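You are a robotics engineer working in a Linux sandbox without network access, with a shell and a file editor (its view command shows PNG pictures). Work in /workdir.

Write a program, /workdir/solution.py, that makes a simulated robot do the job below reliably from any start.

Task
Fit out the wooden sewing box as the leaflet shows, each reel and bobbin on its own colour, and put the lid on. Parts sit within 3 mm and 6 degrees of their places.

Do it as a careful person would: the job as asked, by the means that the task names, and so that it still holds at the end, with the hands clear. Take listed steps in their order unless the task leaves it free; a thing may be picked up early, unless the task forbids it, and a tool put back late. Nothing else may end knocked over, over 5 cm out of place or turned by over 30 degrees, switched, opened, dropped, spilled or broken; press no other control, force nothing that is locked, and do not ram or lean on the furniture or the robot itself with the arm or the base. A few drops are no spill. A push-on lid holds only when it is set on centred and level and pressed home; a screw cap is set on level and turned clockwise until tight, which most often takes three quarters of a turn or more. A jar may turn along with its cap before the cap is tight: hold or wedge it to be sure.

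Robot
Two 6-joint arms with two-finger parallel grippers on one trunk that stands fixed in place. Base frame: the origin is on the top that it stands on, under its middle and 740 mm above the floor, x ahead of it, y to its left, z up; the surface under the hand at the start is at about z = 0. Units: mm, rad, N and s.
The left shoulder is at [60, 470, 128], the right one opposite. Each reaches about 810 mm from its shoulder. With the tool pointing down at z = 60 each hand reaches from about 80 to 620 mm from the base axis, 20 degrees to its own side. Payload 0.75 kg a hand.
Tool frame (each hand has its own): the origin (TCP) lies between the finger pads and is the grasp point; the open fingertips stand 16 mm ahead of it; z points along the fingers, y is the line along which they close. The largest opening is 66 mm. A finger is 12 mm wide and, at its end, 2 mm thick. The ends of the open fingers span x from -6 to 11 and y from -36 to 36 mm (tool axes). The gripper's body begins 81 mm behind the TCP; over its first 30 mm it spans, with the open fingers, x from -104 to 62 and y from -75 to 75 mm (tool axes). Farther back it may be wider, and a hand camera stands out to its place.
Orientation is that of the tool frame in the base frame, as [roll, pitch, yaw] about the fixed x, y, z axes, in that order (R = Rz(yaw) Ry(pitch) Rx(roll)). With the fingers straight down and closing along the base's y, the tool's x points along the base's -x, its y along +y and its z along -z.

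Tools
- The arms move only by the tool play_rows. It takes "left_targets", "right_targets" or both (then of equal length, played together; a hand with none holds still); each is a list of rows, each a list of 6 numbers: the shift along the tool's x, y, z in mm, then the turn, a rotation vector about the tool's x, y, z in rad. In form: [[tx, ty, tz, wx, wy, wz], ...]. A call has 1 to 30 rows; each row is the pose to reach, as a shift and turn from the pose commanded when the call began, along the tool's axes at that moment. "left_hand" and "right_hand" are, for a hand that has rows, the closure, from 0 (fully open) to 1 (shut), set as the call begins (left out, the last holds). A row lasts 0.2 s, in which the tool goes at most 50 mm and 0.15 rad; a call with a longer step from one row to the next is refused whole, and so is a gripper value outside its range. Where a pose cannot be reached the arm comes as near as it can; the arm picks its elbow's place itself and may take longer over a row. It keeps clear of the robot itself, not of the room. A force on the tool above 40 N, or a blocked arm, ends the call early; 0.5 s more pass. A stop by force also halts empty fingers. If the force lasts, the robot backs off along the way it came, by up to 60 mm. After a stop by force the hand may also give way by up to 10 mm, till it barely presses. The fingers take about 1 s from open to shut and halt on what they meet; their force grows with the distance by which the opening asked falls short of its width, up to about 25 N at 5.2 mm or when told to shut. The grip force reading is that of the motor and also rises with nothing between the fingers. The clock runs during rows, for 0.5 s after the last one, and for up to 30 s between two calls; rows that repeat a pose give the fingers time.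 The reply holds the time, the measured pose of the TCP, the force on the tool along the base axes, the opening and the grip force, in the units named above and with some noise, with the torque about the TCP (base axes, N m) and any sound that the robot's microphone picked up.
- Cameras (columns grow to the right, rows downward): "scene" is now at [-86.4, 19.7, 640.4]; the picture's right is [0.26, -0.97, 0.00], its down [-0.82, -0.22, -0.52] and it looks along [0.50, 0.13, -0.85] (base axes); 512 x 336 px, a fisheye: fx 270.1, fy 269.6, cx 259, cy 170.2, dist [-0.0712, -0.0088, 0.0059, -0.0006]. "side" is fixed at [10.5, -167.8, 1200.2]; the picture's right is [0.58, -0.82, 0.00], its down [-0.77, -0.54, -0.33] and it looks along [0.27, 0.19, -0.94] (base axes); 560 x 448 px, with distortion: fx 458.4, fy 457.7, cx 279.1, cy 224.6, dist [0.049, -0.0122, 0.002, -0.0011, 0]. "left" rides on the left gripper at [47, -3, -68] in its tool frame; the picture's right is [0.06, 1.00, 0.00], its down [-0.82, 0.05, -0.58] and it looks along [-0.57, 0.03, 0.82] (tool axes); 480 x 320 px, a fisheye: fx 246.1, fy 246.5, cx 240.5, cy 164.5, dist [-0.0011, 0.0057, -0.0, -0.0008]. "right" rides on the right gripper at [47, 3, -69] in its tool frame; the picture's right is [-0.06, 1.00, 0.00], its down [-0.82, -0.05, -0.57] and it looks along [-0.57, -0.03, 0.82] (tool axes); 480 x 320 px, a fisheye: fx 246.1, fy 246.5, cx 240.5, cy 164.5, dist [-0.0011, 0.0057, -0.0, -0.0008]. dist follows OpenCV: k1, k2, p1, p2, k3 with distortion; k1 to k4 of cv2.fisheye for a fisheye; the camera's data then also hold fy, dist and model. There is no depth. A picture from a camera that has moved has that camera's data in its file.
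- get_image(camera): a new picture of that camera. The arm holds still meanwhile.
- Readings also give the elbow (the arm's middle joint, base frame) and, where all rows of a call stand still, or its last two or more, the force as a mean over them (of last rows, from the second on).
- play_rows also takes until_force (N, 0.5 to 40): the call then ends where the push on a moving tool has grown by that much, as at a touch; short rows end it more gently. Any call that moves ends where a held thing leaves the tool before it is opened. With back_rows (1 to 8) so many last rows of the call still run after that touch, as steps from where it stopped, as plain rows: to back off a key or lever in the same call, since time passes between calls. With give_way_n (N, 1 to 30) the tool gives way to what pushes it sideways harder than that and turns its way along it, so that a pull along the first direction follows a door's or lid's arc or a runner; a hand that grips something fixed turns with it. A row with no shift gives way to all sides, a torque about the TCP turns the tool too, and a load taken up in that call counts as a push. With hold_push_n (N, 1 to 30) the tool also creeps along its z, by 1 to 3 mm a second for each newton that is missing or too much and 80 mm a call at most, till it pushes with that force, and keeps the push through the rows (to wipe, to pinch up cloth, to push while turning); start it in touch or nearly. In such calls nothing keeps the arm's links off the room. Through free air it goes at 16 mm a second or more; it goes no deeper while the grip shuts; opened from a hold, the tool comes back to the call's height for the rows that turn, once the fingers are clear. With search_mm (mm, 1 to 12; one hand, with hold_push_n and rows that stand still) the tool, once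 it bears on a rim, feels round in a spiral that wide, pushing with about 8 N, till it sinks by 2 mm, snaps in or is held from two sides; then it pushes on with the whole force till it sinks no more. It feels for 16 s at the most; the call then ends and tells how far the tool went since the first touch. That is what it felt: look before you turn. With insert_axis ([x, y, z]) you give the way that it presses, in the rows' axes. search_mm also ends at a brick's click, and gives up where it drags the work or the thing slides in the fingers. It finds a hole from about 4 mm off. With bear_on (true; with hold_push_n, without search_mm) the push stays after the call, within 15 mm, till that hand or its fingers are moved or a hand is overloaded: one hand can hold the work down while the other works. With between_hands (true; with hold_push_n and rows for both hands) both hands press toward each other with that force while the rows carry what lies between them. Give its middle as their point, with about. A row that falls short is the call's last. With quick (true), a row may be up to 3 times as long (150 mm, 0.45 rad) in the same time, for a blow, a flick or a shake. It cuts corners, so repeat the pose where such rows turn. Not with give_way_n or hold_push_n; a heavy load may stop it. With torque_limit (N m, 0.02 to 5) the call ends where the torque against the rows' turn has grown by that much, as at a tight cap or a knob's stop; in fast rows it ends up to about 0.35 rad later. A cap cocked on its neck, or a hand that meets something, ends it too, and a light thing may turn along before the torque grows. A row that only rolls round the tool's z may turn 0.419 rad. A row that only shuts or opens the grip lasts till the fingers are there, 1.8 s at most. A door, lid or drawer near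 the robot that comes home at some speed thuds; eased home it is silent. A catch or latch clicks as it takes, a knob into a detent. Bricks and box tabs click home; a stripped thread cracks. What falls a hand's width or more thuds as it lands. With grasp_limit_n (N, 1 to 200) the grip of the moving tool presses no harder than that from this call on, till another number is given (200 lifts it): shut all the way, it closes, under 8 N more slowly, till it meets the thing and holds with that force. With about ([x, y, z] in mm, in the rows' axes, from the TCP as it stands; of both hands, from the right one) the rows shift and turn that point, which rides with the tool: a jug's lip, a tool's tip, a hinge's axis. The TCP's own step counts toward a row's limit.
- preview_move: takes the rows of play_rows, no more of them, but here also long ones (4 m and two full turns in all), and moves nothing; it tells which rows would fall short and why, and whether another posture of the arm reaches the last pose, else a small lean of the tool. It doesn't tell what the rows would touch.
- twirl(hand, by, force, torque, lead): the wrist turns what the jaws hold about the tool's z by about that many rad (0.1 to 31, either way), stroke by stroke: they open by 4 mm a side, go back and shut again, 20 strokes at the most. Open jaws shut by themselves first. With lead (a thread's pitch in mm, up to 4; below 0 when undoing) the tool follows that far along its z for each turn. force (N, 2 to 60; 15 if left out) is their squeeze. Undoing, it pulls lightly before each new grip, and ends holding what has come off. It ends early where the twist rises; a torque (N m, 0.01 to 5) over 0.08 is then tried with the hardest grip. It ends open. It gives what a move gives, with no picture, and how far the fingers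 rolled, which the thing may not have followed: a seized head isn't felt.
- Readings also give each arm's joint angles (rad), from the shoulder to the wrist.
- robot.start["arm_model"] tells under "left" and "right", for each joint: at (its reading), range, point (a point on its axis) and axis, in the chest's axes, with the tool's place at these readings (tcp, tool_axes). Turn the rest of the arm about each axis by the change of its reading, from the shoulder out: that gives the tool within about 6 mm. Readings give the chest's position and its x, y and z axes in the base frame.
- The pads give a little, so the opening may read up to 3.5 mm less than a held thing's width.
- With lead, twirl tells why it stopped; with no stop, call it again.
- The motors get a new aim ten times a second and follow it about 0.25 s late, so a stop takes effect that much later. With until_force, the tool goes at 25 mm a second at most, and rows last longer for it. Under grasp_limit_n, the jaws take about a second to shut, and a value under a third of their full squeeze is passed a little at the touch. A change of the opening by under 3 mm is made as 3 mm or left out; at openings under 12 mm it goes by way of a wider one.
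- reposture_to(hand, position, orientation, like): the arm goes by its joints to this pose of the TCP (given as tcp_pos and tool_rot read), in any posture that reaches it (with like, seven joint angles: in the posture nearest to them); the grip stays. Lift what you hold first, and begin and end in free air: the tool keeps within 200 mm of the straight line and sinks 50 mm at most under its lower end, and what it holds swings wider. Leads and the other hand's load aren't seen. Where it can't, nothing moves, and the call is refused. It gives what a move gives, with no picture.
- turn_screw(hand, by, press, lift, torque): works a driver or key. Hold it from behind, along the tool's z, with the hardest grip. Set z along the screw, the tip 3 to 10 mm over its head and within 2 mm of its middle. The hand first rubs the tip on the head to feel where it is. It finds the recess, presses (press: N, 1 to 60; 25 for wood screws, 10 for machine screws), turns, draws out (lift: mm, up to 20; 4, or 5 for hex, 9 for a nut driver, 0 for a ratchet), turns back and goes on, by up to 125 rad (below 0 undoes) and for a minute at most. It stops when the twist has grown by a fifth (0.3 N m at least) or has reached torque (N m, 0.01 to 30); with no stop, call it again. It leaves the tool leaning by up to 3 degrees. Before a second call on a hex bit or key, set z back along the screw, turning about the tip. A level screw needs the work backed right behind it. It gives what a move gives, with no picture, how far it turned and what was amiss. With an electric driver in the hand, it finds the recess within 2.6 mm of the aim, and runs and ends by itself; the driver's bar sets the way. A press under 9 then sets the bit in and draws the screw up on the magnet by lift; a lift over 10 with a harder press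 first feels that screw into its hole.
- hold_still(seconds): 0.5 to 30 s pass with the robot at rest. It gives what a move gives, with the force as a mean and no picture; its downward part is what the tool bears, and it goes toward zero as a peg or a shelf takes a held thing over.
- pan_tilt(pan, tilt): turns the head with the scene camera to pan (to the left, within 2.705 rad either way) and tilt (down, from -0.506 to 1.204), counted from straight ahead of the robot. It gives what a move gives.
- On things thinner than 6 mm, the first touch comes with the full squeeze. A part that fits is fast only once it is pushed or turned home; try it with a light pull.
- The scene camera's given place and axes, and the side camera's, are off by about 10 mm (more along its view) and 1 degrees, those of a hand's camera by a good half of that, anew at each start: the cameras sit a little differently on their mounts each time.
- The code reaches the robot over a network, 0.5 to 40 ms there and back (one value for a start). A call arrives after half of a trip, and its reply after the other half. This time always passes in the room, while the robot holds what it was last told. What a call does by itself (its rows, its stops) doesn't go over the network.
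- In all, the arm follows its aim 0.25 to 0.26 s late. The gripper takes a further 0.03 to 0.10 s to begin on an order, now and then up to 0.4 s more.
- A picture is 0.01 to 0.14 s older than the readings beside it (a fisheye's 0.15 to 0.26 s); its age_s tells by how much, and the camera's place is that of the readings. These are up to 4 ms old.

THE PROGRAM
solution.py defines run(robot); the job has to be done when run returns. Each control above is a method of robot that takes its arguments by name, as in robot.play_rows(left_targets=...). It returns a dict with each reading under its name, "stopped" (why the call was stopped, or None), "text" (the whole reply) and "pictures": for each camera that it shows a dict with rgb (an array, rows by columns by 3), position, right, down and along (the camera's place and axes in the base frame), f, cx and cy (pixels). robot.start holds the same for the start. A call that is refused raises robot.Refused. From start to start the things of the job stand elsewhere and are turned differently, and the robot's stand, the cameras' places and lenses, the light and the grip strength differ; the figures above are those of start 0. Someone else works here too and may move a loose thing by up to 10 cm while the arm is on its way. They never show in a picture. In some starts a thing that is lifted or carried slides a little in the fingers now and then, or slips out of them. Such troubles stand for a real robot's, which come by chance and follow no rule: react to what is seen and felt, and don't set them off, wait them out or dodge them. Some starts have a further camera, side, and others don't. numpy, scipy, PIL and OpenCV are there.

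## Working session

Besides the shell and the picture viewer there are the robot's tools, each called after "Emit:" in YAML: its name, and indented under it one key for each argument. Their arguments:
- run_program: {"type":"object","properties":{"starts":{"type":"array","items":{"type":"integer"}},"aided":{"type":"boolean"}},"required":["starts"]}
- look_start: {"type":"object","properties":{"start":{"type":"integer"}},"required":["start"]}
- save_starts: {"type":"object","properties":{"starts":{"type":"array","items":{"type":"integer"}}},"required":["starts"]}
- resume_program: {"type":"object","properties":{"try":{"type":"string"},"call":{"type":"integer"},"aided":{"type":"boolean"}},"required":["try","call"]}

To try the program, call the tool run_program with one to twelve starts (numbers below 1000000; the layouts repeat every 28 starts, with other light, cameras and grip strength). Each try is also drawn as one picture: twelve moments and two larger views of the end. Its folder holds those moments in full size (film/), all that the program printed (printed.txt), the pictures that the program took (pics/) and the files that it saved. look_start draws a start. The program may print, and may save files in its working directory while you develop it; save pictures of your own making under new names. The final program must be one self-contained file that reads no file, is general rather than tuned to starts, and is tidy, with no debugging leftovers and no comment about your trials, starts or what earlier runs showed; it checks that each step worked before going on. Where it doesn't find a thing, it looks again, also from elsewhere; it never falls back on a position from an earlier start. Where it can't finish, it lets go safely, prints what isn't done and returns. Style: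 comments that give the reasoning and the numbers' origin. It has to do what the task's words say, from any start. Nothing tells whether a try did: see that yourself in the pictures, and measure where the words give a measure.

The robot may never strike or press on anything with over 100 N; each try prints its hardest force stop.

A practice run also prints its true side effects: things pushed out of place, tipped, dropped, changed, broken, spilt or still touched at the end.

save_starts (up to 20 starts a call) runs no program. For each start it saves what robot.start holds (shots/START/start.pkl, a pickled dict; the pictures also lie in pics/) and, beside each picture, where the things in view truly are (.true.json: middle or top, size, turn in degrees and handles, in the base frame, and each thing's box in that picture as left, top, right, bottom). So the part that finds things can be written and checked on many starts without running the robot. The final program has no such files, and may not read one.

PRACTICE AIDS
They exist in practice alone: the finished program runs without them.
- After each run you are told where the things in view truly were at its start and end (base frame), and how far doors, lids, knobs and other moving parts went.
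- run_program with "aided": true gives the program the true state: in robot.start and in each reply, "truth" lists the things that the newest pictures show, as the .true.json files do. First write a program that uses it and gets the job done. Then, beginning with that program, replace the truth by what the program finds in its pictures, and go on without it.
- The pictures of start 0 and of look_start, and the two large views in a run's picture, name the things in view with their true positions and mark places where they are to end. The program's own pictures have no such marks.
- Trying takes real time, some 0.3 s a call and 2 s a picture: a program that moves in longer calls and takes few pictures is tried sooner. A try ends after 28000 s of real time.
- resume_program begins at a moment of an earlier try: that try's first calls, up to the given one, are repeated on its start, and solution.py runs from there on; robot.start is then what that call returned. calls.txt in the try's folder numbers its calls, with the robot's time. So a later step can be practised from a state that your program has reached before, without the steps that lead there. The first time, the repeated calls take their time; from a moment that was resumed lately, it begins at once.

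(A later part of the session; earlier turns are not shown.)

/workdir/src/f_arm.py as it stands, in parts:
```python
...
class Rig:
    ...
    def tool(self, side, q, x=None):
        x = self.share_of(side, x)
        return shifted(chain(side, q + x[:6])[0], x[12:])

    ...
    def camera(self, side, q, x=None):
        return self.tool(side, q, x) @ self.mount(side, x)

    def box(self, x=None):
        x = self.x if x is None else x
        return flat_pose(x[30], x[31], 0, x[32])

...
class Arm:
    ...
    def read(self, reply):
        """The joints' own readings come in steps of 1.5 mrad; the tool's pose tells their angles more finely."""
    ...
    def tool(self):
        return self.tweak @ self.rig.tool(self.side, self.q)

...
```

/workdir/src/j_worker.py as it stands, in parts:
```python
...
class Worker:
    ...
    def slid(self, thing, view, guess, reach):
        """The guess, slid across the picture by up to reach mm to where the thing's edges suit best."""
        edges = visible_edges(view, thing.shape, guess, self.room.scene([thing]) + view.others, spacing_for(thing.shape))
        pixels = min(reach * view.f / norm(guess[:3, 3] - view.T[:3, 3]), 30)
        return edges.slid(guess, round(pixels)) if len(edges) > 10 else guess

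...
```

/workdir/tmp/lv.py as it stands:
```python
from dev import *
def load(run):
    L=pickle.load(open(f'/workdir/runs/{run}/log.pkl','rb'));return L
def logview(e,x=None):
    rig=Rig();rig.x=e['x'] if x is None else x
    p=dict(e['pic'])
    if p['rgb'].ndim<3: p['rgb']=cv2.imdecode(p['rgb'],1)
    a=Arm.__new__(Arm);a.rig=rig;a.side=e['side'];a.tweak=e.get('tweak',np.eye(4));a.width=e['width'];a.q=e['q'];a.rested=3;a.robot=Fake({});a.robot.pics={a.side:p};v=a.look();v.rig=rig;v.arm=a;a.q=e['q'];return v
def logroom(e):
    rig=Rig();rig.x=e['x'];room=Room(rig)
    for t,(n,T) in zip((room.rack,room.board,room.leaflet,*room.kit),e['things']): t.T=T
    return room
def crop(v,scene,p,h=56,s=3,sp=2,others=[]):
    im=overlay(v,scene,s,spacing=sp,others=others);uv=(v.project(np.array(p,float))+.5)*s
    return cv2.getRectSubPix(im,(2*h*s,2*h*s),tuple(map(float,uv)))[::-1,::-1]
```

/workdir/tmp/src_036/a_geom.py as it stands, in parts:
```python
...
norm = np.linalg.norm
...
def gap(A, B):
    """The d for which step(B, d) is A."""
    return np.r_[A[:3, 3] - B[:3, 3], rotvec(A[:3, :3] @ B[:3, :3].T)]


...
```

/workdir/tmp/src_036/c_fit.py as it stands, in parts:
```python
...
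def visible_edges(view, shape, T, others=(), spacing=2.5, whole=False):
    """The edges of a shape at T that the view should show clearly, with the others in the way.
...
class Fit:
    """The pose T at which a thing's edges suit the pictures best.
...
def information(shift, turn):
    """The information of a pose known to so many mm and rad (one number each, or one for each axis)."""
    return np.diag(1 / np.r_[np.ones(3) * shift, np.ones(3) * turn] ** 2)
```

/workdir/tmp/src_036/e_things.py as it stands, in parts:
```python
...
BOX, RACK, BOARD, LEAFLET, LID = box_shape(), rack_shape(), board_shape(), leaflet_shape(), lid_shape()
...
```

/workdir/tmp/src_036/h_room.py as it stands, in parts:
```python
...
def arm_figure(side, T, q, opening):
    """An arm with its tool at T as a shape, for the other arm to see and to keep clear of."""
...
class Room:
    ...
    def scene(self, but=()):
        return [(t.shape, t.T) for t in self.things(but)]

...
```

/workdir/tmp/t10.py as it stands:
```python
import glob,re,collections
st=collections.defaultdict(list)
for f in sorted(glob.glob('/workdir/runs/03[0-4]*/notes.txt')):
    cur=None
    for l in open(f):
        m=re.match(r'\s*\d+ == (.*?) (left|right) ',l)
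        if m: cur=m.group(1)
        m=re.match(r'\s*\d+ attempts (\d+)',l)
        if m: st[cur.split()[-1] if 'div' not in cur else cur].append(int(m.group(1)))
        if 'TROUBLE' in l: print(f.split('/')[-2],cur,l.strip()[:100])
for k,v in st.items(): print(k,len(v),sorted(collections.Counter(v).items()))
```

View /workdir/tmp/o.png

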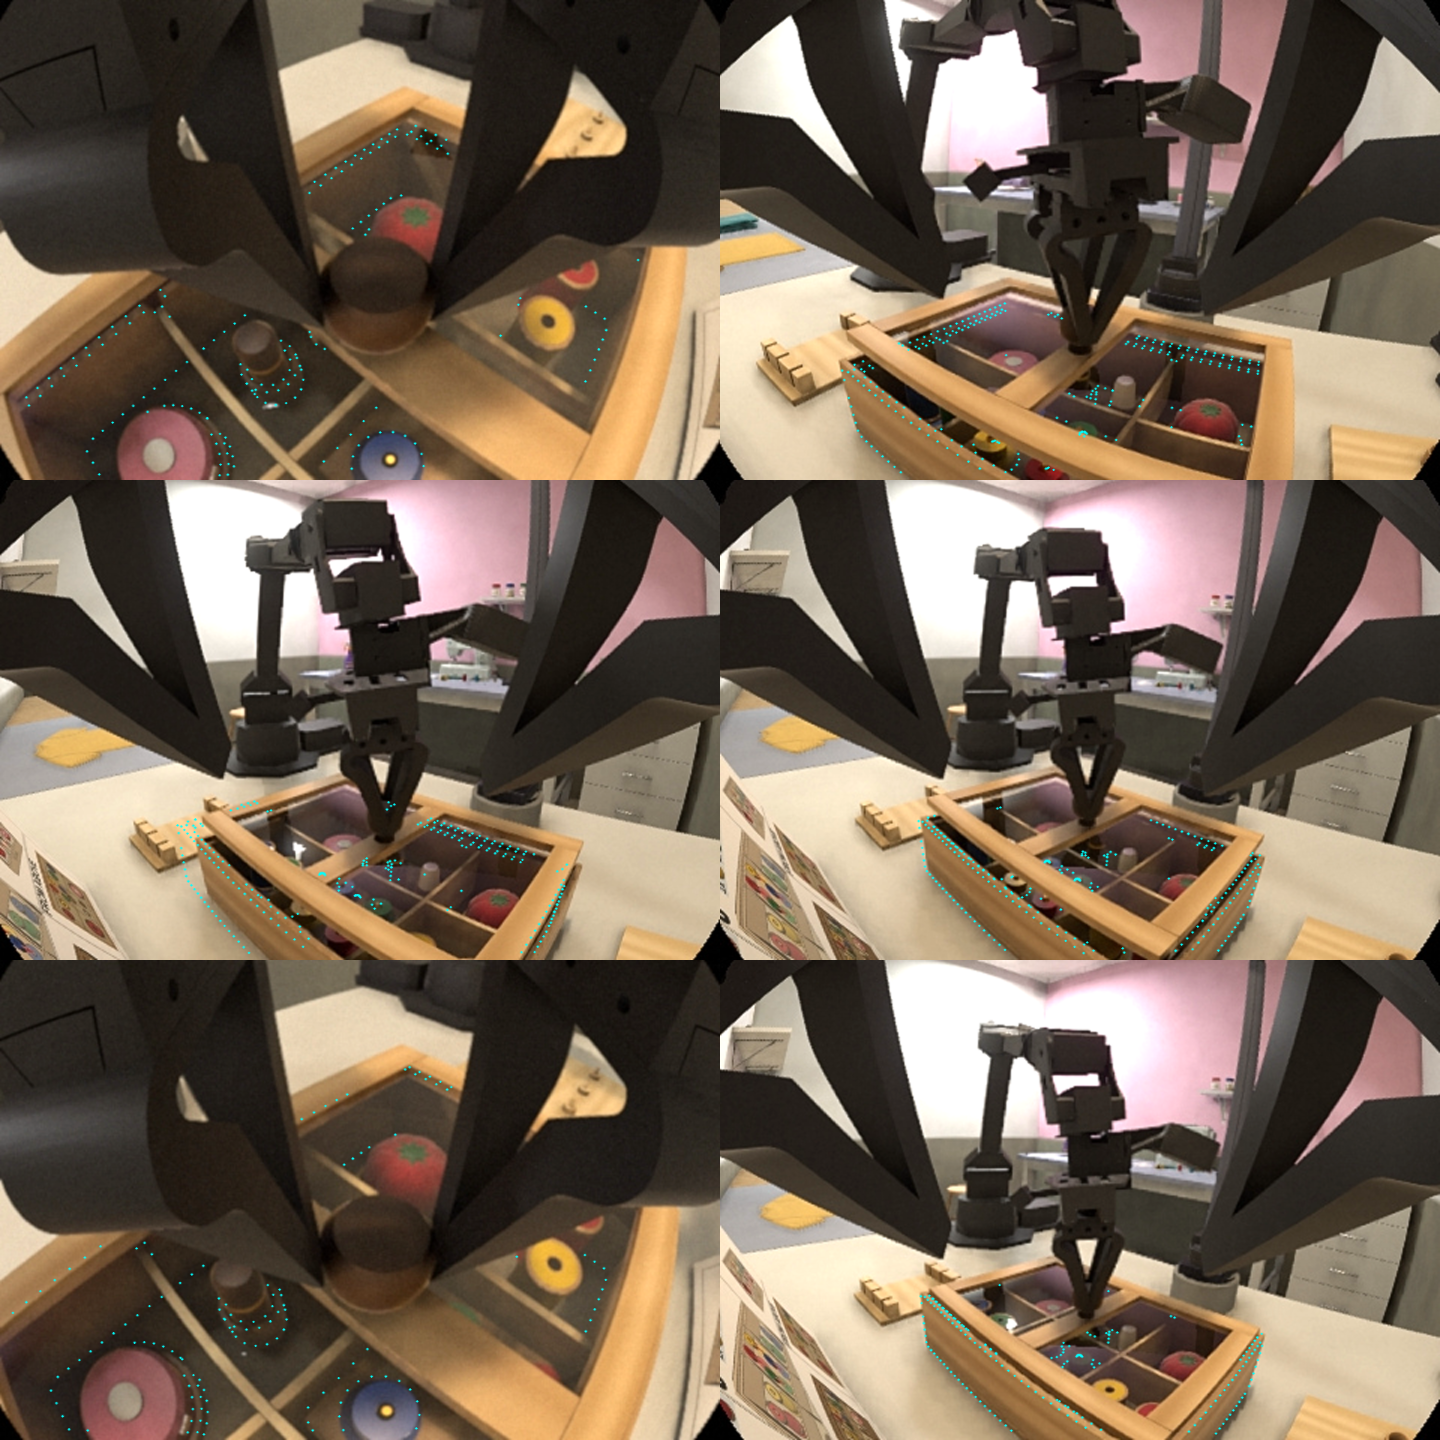

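```bash
cd /workdir; cat > tmp/t20.py <<'E'
exec(open('tmp/lv.py').read())
import sys,glob,multiprocessing as mp
def boxfit(rig,arm,view,others,guess,slide=16):
    view.T=rig.camera(arm.side,view.q)
    prior=information((4,4,3),(0.015,0.015,0.02))
    fit = Fit(lambda T: [visible_edges(view, BOX, T, others)], guess, prior, (4, 2))
    edges, turns = visible_edges(view, BOX, guess, others, 5), (-0.015, 0, 0.015)
    if len(edges) > 50 and fit.share<0.62:
        fit = max(fit, Fit(lambda T: [visible_edges(view, BOX, T, others)], guess, prior, (10, 6, 3, 2),edges.slid(guess, slide, turns)), key=lambda f: f.share)
    return fit
def one(r):
    L=load(r)['log'];out=[]
    js=[j for j,e in enumerate(L) if e['held']=='lid']
    js=[j for j in range(js[0]+1,js[-1]+2)] if js else []
    for j in js[:6]+js[-2:]:
        e=L[j]
        room=logroom(e)
        for t,s in zip(room.kit,e['seated']): t.seated=s
        v=logview(dict(e,tweak=np.eye(4)));o='left' if e['side']=='right' else 'right'
        others=room.scene([room.box])+[arm_figure(o,room.rig.tool(o,e['other'][0]),*e['other'])]
        f=boxfit(room.rig,v.arm,v,others,room.rig.box())
        ws=[]
        for d in ((45,0),(0,-40),(-30,30)):
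            x=room.rig.x.copy();room.rig.x[30:32]+=d;oth=room.scene([room.box])+others[-1:]
            w=boxfit(room.rig,v.arm,v,oth,room.rig.box());room.rig.x=x
            if norm(gap(w.T,f.T)[:2])>6 and w.count>150: ws.append(w.share)
        out.append((r,j,bool(e['held']),f.count,f.share,max(ws,default=0)))
    return out
R=[d[5:] for d in sorted(glob.glob('runs/03[67]_start*'))]
with mp.Pool(2) as p: res=sum(p.map(one,R),[])
for r in R:
    for h in (True,False):
        a=[x for x in res if x[0]==r and x[2]==h]
        print(r,'holder' if h else 'helper',' '.join('%d:%.2f(%.2f)'%x[3:] for x in a),end=' | ' if h else '\n')
E
time ./py tmp/t20.py
```

```text
multiprocessing.pool.RemoteTraceback: 
"""
Traceback (most recent call last):
  File "/workdir/tmp/t20.py", line 16, in one
    e=L[j]
      ~^^^
IndexError: list index out of range
"""

The above exception was the direct cause of the following exception:

Traceback (most recent call last):
  File "/workdir/tmp/t20.py", line 30, in <module>
    with mp.Pool(2) as p: res=sum(p.map(one,R),[])
                                  ~~~~~^^^^^^^
IndexError: list index out of range

real	0m58.146s
user	1m44.487s
sys	0m1.143s
```

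```bash
cd /workdir; sed -i 's/range(js\[0\]+1,js\[-1\]+2)/range(js[0]+1,min(js[-1]+2,len(L)))/; s/js\[:6\]+js\[-2:\]/js[:4]+js[-2:]/' tmp/t20.py; time ./py tmp/t20.py
```

```text
036_start100 holder 312:0.47(0.13) 319:0.50(0.16) 167:0.57(0.19) | 036_start100 helper 347:0.69(0.30) 368:0.65(0.31) 378:0.91(0.44)
036_start107 holder 369:0.49(0.29) 377:0.47(0.30) 217:0.47(0.20) | 036_start107 helper 397:0.60(0.24) 400:0.58(0.24) 321:0.88(0.40)
036_start111 holder 330:0.43(0.21) 309:0.44(0.18) 267:0.49(0.21) | 036_start111 helper 489:0.77(0.53) 489:0.76(0.56) 273:0.83(0.43)
036_start112 holder 399:0.66(0.22) 407:0.64(0.22) 117:0.72(0.30) | 036_start112 helper 327:0.62(0.34) 310:0.59(0.30) 341:0.81(0.26)
036_start113 holder 304:0.42(0.23) 167:0.60(0.28) | 036_start113 helper 479:0.51(0.47) 431:0.55(0.36) 390:0.62(0.35) 247:0.62(0.47)
036_start114 holder 408:0.59(0.23) 422:0.55(0.21) 176:0.59(0.27) | 036_start114 helper 396:0.75(0.22) 391:0.74(0.21) 305:0.84(0.36)
036_start115 holder 325:0.35(0.17) 267:0.40(0.20) 325:0.50(0.27) | 036_start115 helper 367:0.56(0.32) 360:0.54(0.33) 291:0.86(0.51)
036_start116 holder 342:0.46(0.32) 328:0.47(0.15) 216:0.41(0.20) | 036_start116 helper 449:0.57(0.39) 449:0.58(0.41) 255:0.82(0.45)
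036_start4 holder 392:0.36(0.14) 384:0.38(0.16) 237:0.57(0.24) | 036_start4 helper 494:0.61(0.48) 494:0.61(0.45) 378:0.82(0.52)
036_start96 holder 425:0.72(0.31) 426:0.67(0.28) 241:0.71(0.17) | 036_start96 helper 481:0.57(0.35) 460:0.55(0.32) 343:0.70(0.45)
036_start98 holder 0:0.00(0.00) 0:0.00(0.00) 0:0.00(0.00) 0:0.00(0.00) 0:0.00(0.00) 28:0.54(0.00) | 036_start98 helper 
036_start99 holder  | 036_start99 helper 
037_start113 holder 255:0.56(0.20) 206:0.61(0.18) 210:0.62(0.26) | 037_start113 helper 357:0.62(0.36) 374:0.57(0.32) 271:0.70(0.44)
037_start114 holder 397:0.62(0.18) 397:0.57(0.24) 274:0.58(0.22) | 037_start114 helper 424:0.67(0.19) 424:0.70(0.19) 283:0.78(0.28)
037_start117 holder 377:0.35(0.19) 372:0.33(0.21) 309:0.46(0.27) | 037_start117 helper 509:0.58(0.34) 465:0.57(0.28) 266:0.81(0.59)
037_start118 holder 355:0.40(0.20) 290:0.43(0.23) | 037_start118 helper 437:0.55(0.34) 477:0.32(0.34) 486:0.48(0.40) 339:0.73(0.47)
037_start119 holder 454:0.51(0.32) 454:0.51(0.31) 253:0.51(0.28) | 037_start119 helper 519:0.56(0.32) 520:0.59(0.35) 271:0.77(0.33)
037_start120 holder 366:0.59(0.20) 372:0.56(0.19) 203:0.62(0.26) | 037_start120 helper 451:0.73(0.51) 438:0.75(0.48) 302:0.88(0.26)
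037_start121 holder 425:0.61(0.18) 421:0.57(0.20) 225:0.56(0.20) | 037_start121 helper 518:0.65(0.40) 439:0.61(0.42) 401:0.87(0.26)
037_start122 holder 482:0.50(0.15) 470:0.53(0.21) 281:0.63(0.13) | 037_start122 helper 418:0.59(0.28) 418:0.60(0.38) 383:0.86(0.44)
037_start4 holder 320:0.42(0.20) 322:0.40(0.19) 246:0.38(0.21) | 037_start4 helper 498:0.61(0.51) 492:0.64(0.48) 352:0.83(0.53)
037_start96 holder 374:0.75(0.33) 370:0.66(0.31) 237:0.69(0.18) | 037_start96 helper 489:0.57(0.41) 499:0.56(0.42) 341:0.76(0.44)
037_start98 holder 315:0.40(0.19) 333:0.42(0.16) 279:0.54(0.25) | 037_start98 helper 319:0.59(0.29) 319:0.61(0.35) 269:0.90(0.42)
037_start99 holder 369:0.47(0.22) 349:0.36(0.14) 225:0.52(0.23) | 037_start99 helper 461:0.54(0.46) 456:0.65(0.33) 305:0.88(0.42)
real	0m43.584s
user	1m17.679s
sys	0m0.666s
```

```bash
cd /workdir; for d in runs/03[467]_start*; do echo -n "$d "; sed -n '/== lid/,$p' $d/notes.txt | grep "arrive\|attempts\|TROUBLE" | cut -c5-70 | tr '\n' ' '; echo; done; sed -i 's/03\[0-4\]/037/' tmp/t10.py; python3 tmp/t10.py
```

```text
runs/034_start100 arrive [(329, (0.77))] attempts 3 arrive [(375, (0.57)), (377, (0.76))] attempts 3 
runs/034_start102 arrive [] arrive [] arrive [(418, (0.56))] attempts 3 
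runs/034_start103 arrive [] arrive [(296, (0.56)), (431, (0.62))] attempts 1 
runs/034_start105 arrive [(434, (0.61))] attempts 1 
runs/034_start107 arrive [(387, (0.59))] attempts 3 
runs/034_start108 arrive [(395, (0.71))] attempts 6 
runs/034_start109 arrive [(360, (0.59))] attempts 2 
runs/034_start110 arrive [(331, (0.56)), (414, (0.57))] arrive [(442, (0.6))] attempts 2 
runs/034_start111 arrive [(411, (0.8))] attempts 4 
runs/034_start96 arrive [(453, (0.66))] TROUBLE the lid would not go in TROUBLE there is no room for the hand as it holds the lid TROUBLE there is no room for the hand as it holds the lid TROUBLE there is no room for the hand as it holds the lid TROUBLE stopped in row 6 (right hand): the force on the tool passe 
runs/034_start98 
runs/034_start99 arrive [(422, (0.65))] attempts 3 
runs/036_start100 arrive [(369, (0.64))] attempts 5 
runs/036_start107 arrive [(386, (0.6))] attempts 2 
runs/036_start111 arrive [(487, (0.77))] attempts 2 
runs/036_start112 arrive [(423, (0.65)), (304, (0.61))] attempts 3 
runs/036_start113 arrive [] arrive [(289, (0.69)), (448, (0.56))] attempts 4 
runs/036_start114 arrive [(411, (0.56)), (389, (0.74))] TROUBLE Trouble('the lid would not go in') arrive [(436, (0.59)), (415, (0.79))] attempts 1 
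runs/036_start115 arrive [(367, (0.56))] arrive [(465, (0.6))] attempts 1 
runs/036_start116 arrive [(452, (0.6))] attempts 3 
runs/036_start4 arrive [(495, (0.61))] attempts 2 
runs/036_start96 arrive [(430, (0.69)), (470, (0.56))] attempts 2 
runs/036_start98 TROUBLE Trouble('there is no room for the hand as it holds the lid TROUBLE Trouble('there is no room for the hand as it holds the lid TROUBLE Trouble('there is no room for the hand as it holds the lid TROUBLE Trouble('there is no room for the hand as it holds the lid TROUBLE Trouble('the arm was held back') 
runs/036_start99 
runs/037_start113 arrive [(229, (0.64))] attempts 5 
runs/037_start114 arrive [(392, (0.59)), (419, (0.72))] attempts 2 
runs/037_start117 arrive [(474, (0.57))] arrive [(472, (0.56))] attempts 3 
runs/037_start118 arrive [] arrive [] arrive [(467, (0.58))] TROUBLE Trouble('the lid would not go in') arrive [(485, (0.6))] attempts 8 
runs/037_start119 arrive [(468, (0.55)), (519, (0.59))] attempts 1 
runs/037_start120 arrive [(368, (0.57)), (440, (0.75))] attempts 2 
runs/037_start121 arrive [(415, (0.58)), (415, (0.61))] attempts 2 
runs/037_start122 arrive [(413, (0.59))] attempts 4 
runs/037_start4 arrive [(495, (0.62))] attempts 2 
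runs/037_start96 arrive [(380, (0.67)), (496, (0.56))] attempts 1 
runs/037_start98 arrive [(316, (0.62))] attempts 1 
runs/037_start99 arrive [(448, (0.64))] attempts 4 
037_start114 thimble 144 TROUBLE Trouble('the thimble has been moved')
037_start118 tape measure 148 TROUBLE Trouble('no hand can get at the tape measure')
037_start118 thimble 176 TROUBLE Trouble('the thimble has been moved')
037_start118 lid 267 TROUBLE Trouble('the lid would not go in')
037_start120 red reel 98 TROUBLE Trouble('the red reel has been moved')
037_start4 thimble 154 TROUBLE Trouble('the thimble has been moved')
037_start96 pincushion 189 TROUBLE Trouble('the pincushion has been moved')
037_start99 red reel 138 TROUBLE Trouble('the arm was held back')
037_start99 thimble 204 TROUBLE Trouble('the thimble has been moved')
long divider 13 [(1, 6), (2, 5), (3, 1), (4, 1)]
short divider 24 [(1, 15), (2, 9)]
reel 48 [(1, 44), (2, 4)]
bobbin 48 [(1, 42), (2, 6)]
measure 12 [(1, 12)]
case 12 [(1, 11), (3, 1)]
thimble 12 [(1, 12)]
pincushion 12 [(1, 12)]
lid 12 [(1, 3), (2, 4), (3, 1), (4, 2), (5, 1), (8, 1)]
```

```bash
cd /workdir; ls; cp -r src tmp/src_037; wc -l src/*; cat src/g_box.py
```

```text
__pycache__
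build
common.py
dev.py
devhead.py
devtail.py
exp1.py
exp2.py
exp3.py
exp4.py
exp40.py
exp5.py
exp6.py
exp7.py
exp8.py
exp_d1.py
exp_d2.py
exp_inject.py
exp_x.py
explib.py
explib2.py
final.py
head.txt
mkfinal
pics
py
runs
shots
solution.py
src
start0
tmp
   148 src/a_geom.py
   171 src/b_shape.py
   149 src/c_fit.py
    60 src/d_chain.py
   200 src/e_things.py
   281 src/f_arm.py
    41 src/g_box.py
   194 src/g_match.py
   109 src/h_room.py
   231 src/i_plan.py
   239 src/j_worker.py
   467 src/k_find.py
   478 src/l_job.py
  2768 total
def see_box(rig, arm, view, others=(), slide=0):
    """Fit the box to a hand camera's picture and calibrate by it. Returns the fit, or None if it isn't there."""
    view.T, guess = rig.camera(arm.side, view.q), rig.box()
    seen = inv(view.T) @ guess

    def misfit(x):
        return gap(rig.camera(arm.side, view.q, x) @ seen, rig.box(x))

    # What the calibration can't explain: 0.3 mm and 1 mrad at the camera.
    lever = np.eye(6)
    lever[:3, 3:] = -skew(guess[:3, 3] - view.T[:3, 3])
    play = lever @ np.linalg.inv(information(0.3, 0.001)) @ lever.T
    J = rig.slope(misfit, rig.x)[1]
    prior = np.linalg.inv(J @ rig.P @ J.T + play + np.linalg.inv(information((3, 3, 0.1), (1e-4, 1e-4, 0.02))))
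    fit = Fit(lambda T: [visible_edges(view, BOX, T, others)], guess, prior, (4, 2))
    if slide or fit.count > 150 and fit.share < 0.62:
        # In a posture that the calibration hasn't met, the box may show some 15 px off.
        edges, turns = visible_edges(view, BOX, guess, others, 5), np.arange(-5, 6) * 0.015 if slide else (-0.015, 0, 0.015)
        if len(edges) > 50:
            fit = max(fit, Fit(lambda T: [visible_edges(view, BOX, T, others)], guess, prior, (10, 6, 3, 2),
                               edges.slid(guess, slide or 16, turns)), key=lambda f: f.share)
    if fit.count < 150 or fit.share < 0.55:
        return None
    seen, noise = inv(view.T) @ fit.T, np.linalg.inv(fit.info + information(50, 0.2)) + play
    rig.loosen_box(0.1)
    fit.surprise = rig.surprise(misfit, noise)
    if fit.surprise > 25:
        rig.loosen_box(10)
    rig.learn(misfit, noise)
    view.box_seen = seen
    anchor(rig, arm, view)
    return fit


def anchor(rig, arm, view):
    """Near the box, the picture tells better where the hand is than the calibration does."""
    if view.box_seen is not None:
        view.T = rig.box() @ inv(view.box_seen)
        arm.tweak = view.T @ inv(rig.camera(arm.side, view.q))
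```

```bash
cd /workdir; cat src/j_worker.py
```

```text
# ----------------------------------------------------------------------------------------------
# Moving the hands about and measuring with their cameras
# ----------------------------------------------------------------------------------------------
PARK = {"left": pose((320, 420, 240), pointing()), "right": pose((320, -420, 240), pointing())}


def camera_pose(target, azimuth, slant, distance):
    """The tool's pose for a look at target: toward azimuth, slant off the vertical, from that far.

    The camera looks 35 degrees off the fingers; the target comes 12 degrees off its axis, clear of them."""
    R = pointing(azimuth, slant - 23 * DEG)
    ray = np.array([np.cos(azimuth) * np.sin(slant), np.sin(azimuth) * np.sin(slant), -np.cos(slant)])
    return pose(target - ray * distance - R @ (47, 0, -68.5), R)


def bearing(side, point):
    return np.arctan2(point[1] - SHOULDER[side][1], point[0] - SHOULDER[side][0])


def spacing_for(shape):
    return 1.3 if getattr(shape, "round", False) else 2.5


def in_axes(R, info):
    """An information matrix for a thing's own axes R, along the room's axes."""
    R = np.kron(np.eye(2), R[:3, :3])
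    return R @ info @ R.T


def between_pads(hold):
    """A divider's pose in the tool's axes, put square to the flat pads and midway between them."""
    x, y = unit(hold[:3, 0] * (1, 0, 1)), np.array([0, np.sign(hold[1, 1]), 0])
    return pose(hold[:3, 3] * (1, 0, 1), np.stack([x, y, np.cross(x, y)], 1))


class Worker:
    def __init__(self, robot):
        self.robot, self.rig = robot, Rig()
        self.room = Room(self.rig)
        self.arms = {side: Arm(robot, self.rig, side) for side in SHOULDER}
        self.arms["left"].mate, self.arms["right"].mate = self.arms["right"], self.arms["left"]

    def figure(self, arm):
        return arm_figure(arm.side, arm.tool, arm.q, arm.width)

    def clearance(self, arm, T, q):
        """The least distance of the arm and its load from anything, for each pose T with joints q."""
        balls = hand_balls(arm.width)
        if arm.held:
            load = outline_balls(arm.held.shape)
            balls = np.vstack([balls, np.c_[apply(arm.hold, load[:, :3]), load[:, 3]]])
        # The other arm gets 17 mm more: its errors add to this one's, and its figure is rough.
        shape, place = self.figure(arm.mate)
        shape.solids = np.array(shape.solids) + (0, 0, 0, 0, 0, 17, 17)
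        return self.room.hand_distances(arm.side, T, q, balls, [arm.held], [(shape, place)]).min(1)

    def arch(self, arm, start, end, margin, count):
        """A way between two sets of joint angles, arched as high as it takes to keep a margin; or None."""
        s = np.linspace(0, 1, 41)[:, None]
        low, high = np.minimum(RANGE[arm.side][0], start), np.maximum(RANGE[arm.side][1], start)
        arches = [(0, 0), (0, 0.12), (0.12, 0.12), (0, 0.35), (0.06, 0), (0.25, -0.15), (0.25, 0.3), (0.5, -0.35), (0.55, 0)]
        for steep, (shoulder, elbow) in itertools.product((1.5, 6), arches[:count]):
            arch = np.minimum(1, steep * np.sin(np.pi * s)) * (0, -shoulder, -elbow, 0, shoulder + elbow, 0)
            path = np.clip(start + s * (end - start) + arch, low, high)
            tools = np.array([self.rig.tool(arm.side, q) for q in path])
            d = self.clearance(arm, tools, path)
            gone = np.r_[0, np.cumsum(norm(np.diff(tools[:, :3, 3], axis=0), axis=1))]
            # Where the way begins or ends closer than the margin, it only has to gain room from there.
            ramp = np.minimum(d[0] + gone / 10, d[-1] + (gone[-1] - gone) / 10) - 1
            if (d > np.minimum(margin, ramp)).all() and (count == len(arches) or d[-1] > margin):
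                return path
        return None

    def route(self, arm, T):
        """The joints' way to T, or None. If need be the arm swings round in an upright posture, clear of the wall."""
        start, end = arm.q, self.rig.joints(arm.side, T)
        if not np.isfinite(end).all():
            return None
        half, inward = (start + end) / 2, -0.5 * np.sign(SHOULDER[arm.side][1])
        detours = [[]] + [[np.array([waist, shoulder, elbow, 0, np.pi - shoulder - elbow, roll]) for waist, roll in stops]
                          for shoulder, elbow in ((-0.05, 1.55), (0.15, 1.25), (-0.25, 1.6), (0.1, 1.75))
                          for stops in ([half[[0, 5]]], [start[[0, 5]], end[[0, 5]]], [(inward, start[5]), (inward, end[5])])]
        # 8 mm to spare; or else 3, or as much as the arm has now.
        for margin in (8, min(3, self.clearance(arm, arm.tool[None], start[None])[0] - 1)):
            for stops in detours:
                path = start[None]
                for stop in [*stops, end]:
                    leg = self.arch(arm, path[-1], stop, margin, 9 if stop is end else 4)
                    if leg is None:
                        break
                    path = np.vstack([path, leg[1:]])
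                else:
                    return path
        return None

    def travel(self, arm, T, rest=3, **options):
        path = self.route(arm, T)
        if path is None:
            raise Trouble("there is no clear way for the " + arm.side + " arm")
        arm.tweak = np.eye(4)
        arm.follow(path, 42, rest, **options)
        self.carry(arm)

    def carry(self, arm):
        if arm.held:
            arm.held.T = arm.tool @ arm.hold

    def rise(self, arm, rest=0):
        """Lift the hand straight up, till it and its load are over the box's rim and over the lid's knob."""
        pad, lid = apply(arm.tool, PAD), self.room.kit[-1]
        lowest, level = pad[2] - 9, CARRY_LEVEL
        if arm.held:
            lowest = min(lowest, apply(arm.tool @ arm.hold, outline_balls(arm.held.shape)[:, :3])[:, 2].min())
        elif lid in self.room.things() and norm((lid.middle - pad)[:2]) < 60:
            level = max(level, lid.T[2, 3] + LID.height + 12)
        lift = level - lowest
        while lift > 3 and slack(arm.side, arm.joints(raised(arm.tool, lift))) < -0.02:
            lift -= 3
        if lift > 3:
            arm.line(raised(arm.tool, lift), 25, rest)
        self.carry(arm)

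    def park(self, arm):
        if norm(arm.tool[:3, 3] - PARK[arm.side][:3, 3]) > 40:
            self.rise(arm)
            self.travel(arm, PARK[arm.side], 0)

    def go_and_look(self, arm, poses, slide=0):
        """A picture from the first of these tool poses that the arm can get to, or None."""
        self.rise(arm)
        poses = np.array(poses)
        q = self.rig.joints(arm.side, poses)
        ok = np.flatnonzero(slack(arm.side, q) > 0.04)
        for i in ok[self.clearance(arm, poses[ok], q[ok]) > 18][:4] if len(ok) else ():
            try:
                self.travel(arm, poses[i], **arm.opened(FULL_OPENING))
                return self.look(arm, slide)
            except Trouble:
                continue
        return None

    def look(self, arm, slide=0):
        """A picture, placed by the box if enough of that is in it."""
        view = arm.look()
        self.carry(arm)
        view.others = [self.figure(arm.mate)]
        view.box_fit = see_box(self.rig, arm, view, self.room.scene([self.room.box]) + view.others, slide)
        return view

    def fit(self, thing, views, guess, prior, reaches, begin=None):
        """Fit a thing to pictures. Seen from the side, a held one has to do without a known backdrop."""
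        others, shape = self.room.scene([thing]), thing.shape
        return Fit(lambda T: [visible_edges(v, shape, T, others + v.others, spacing_for(shape), v.from_the_side)
                              for v in views], guess, prior, reaches, begin)

    def swung(self, thing, view, tool, guess):
        """The guess for a held thing, after the swing and slide between the pads that suits a side view best."""
        others, pad, span = self.room.scene([thing]) + view.others, tool @ pose(PAD), np.linspace(-1, 1, 81)
        for swings, along, up in ((24 * span, [0], 9 * span[::5]), (1.2 * span[::10], [0], 3 * span[::10]), ([0], 15 * span, [0])):
            edges = visible_edges(view, thing.shape, guess, others, 3 if len(up) > 1 else 1.5, True)
            if len(along) > 1:
                # Only the ends and the notches tell of a slide along the thing.
                across = np.abs(edges.D[:, 0]) < 0.5
                edges = Edges(view, edges.P[across], edges.D[across], edges.change[across])
            if len(edges) > 20:
                slips = np.array(list(itertools.product(swings, along, up)))
                poses = np.array([shifted(pad @ pose(R=rot((0, a * DEG, 0))) @ inv(pad) @ guess, guess[:3, :3] @ (x, 0, z))
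                                  for a, x, z in slips])
                moves = view.project(placed(poses, edges.P))
                score = edges.suits(guess, 70, moves - edges.where(guess)[0]) - np.abs(slips) @ (0.002, 0.006, 0.006)
                guess = poses[score.argmax()]
        return guess

    def slid(self, thing, view, guess, reach):
        """The guess, slid across the picture by up to reach mm to where the thing's edges suit best."""
        edges = visible_edges(view, thing.shape, guess, self.room.scene([thing]) + view.others, spacing_for(thing.shape))
        pixels = min(reach * view.f / norm(guess[:3, 3] - view.T[:3, 3]), 30)
        return edges.slid(guess, round(pixels)) if len(edges) > 10 else guess

    def refit(self, thing, views, spread):
        """Measure a thing at rest anew, within some spread (mm) of where it was.

        Returns whether it is there; None if the pictures don't tell."""
        tipped = 0.05 < lean(thing.T) < 1.4
        turn = (0.08, 0.08, 0.05) if tipped else (0.012, 0.012, 0.05) if lean(thing.T) < 1 else (0.04, 0.04, 0.15)
        prior = information((spread, spread, 2), turn)
        fits = [self.fit(thing, views, thing.T, prior, (4, 3, 2), begin)
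                for begin in (thing.T, self.slid(thing, views[-1], thing.T, 1.5 * spread))]
        fit = max(fits, key=lambda f: f.share)
        note("refit", thing.name, fit.count, fit.share, gap(fit.T, thing.T)[:3])
        if fit.count < 15 or fit.share < 0.35:
            return False if fit.count > 40 and fit.share < 0.15 else None
        thing.T = fit.T
        return True

    def stands(self, thing, view):
        """Whether a view shows a large thing within some 8 mm of its place on the table."""
        prior = information((4, 4, 1), (0.005, 0.005, 0.04))
        fits = [self.fit(thing, [view], thing.T, prior, (6, 4, 2), T) for T in (thing.T, self.slid(thing, view, thing.T, 8))]
        note("stands", [(fit.count, round(fit.share, 2)) for fit in fits])
        return any(fit.count < 30 or fit.share > 0.38 for fit in fits)

    def measure_load(self, arm, helper=None, fresh=False):
        """Look at what the hand holds. Returns the pictures; the helper's shows a long thing from the side."""
        thing, part, eyes = arm.held, arm.held.shape, [arm, helper] if helper else [arm]
        if not arm.holds():
            raise Trouble("the " + thing.name + " has slipped from the fingers")
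        views = [self.look(eye) for eye in eyes]
        for eye, view in zip(eyes, views):
            anchor(self.rig, eye, view)
            view.from_the_side = eye is helper
        tool = views[0].T @ inv(self.rig.mount(arm.side))
        edge_on = part.flat and arm.width < 10
        guess = tool @ (between_pads(arm.first_hold) if edge_on else arm.first_hold)
        # The pads fix the thing along their y; along x and z, and about y, it can slip.
        close = information((1.5, 0.6, 1.5), (0.02, 0.02, 0.01)) if fresh else information((0.4, 0.3, 0.4), 0.006)
        loose = in_axes(tool, information((4, 0.6, 4), (0.03, 0.12, 0.01)))
        if helper:
            guess = self.swung(thing, views[1], tool, guess)
            close = information((1.5, 0.4, 1.5), (0.006, 0.02, 0.006))
        fit = kept = self.fit(thing, views, guess, in_axes(tool, close), (4, 3, 2))
        # Chance may suit a few edges better elsewhere, so it takes a clear gain to believe in a slip.
        # A divider is seen edge on by the hand that holds it: only the helper can tell how that has slipped.
        if kept.share < 0.62 and not helper and not edge_on:
            begins = [guess, self.slid(thing, views[0], guess, 8), raised(guess, -5)]
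            begins += [tool @ pose(PAD, rot((0, a, 0))) @ pose(-PAD) @ arm.first_hold
                       for a in np.outer((1, 2, 3, 4.5, 6), (-0.06, 0.06)).ravel() if kept.share < 0.5]
            moved = max((self.fit(thing, views, guess, loose, (8, 5, 3, 2), T) for T in begins), key=lambda f: f.share)
            if moved.share > max(kept.share + 0.2, 0.55):
                fit = moved
        note("load", kept.count, kept.share, fit.share, gap(inv(tool) @ fit.T, arm.first_hold) * (1, 1, 1, 57, 57, 57), "w", arm.width)
        if fit.share > 0.25:
            arm.hold = inv(tool) @ fit.T
            if fresh or helper or fit is not kept:
                arm.first_hold = arm.hold
        self.carry(arm)
        return views
```

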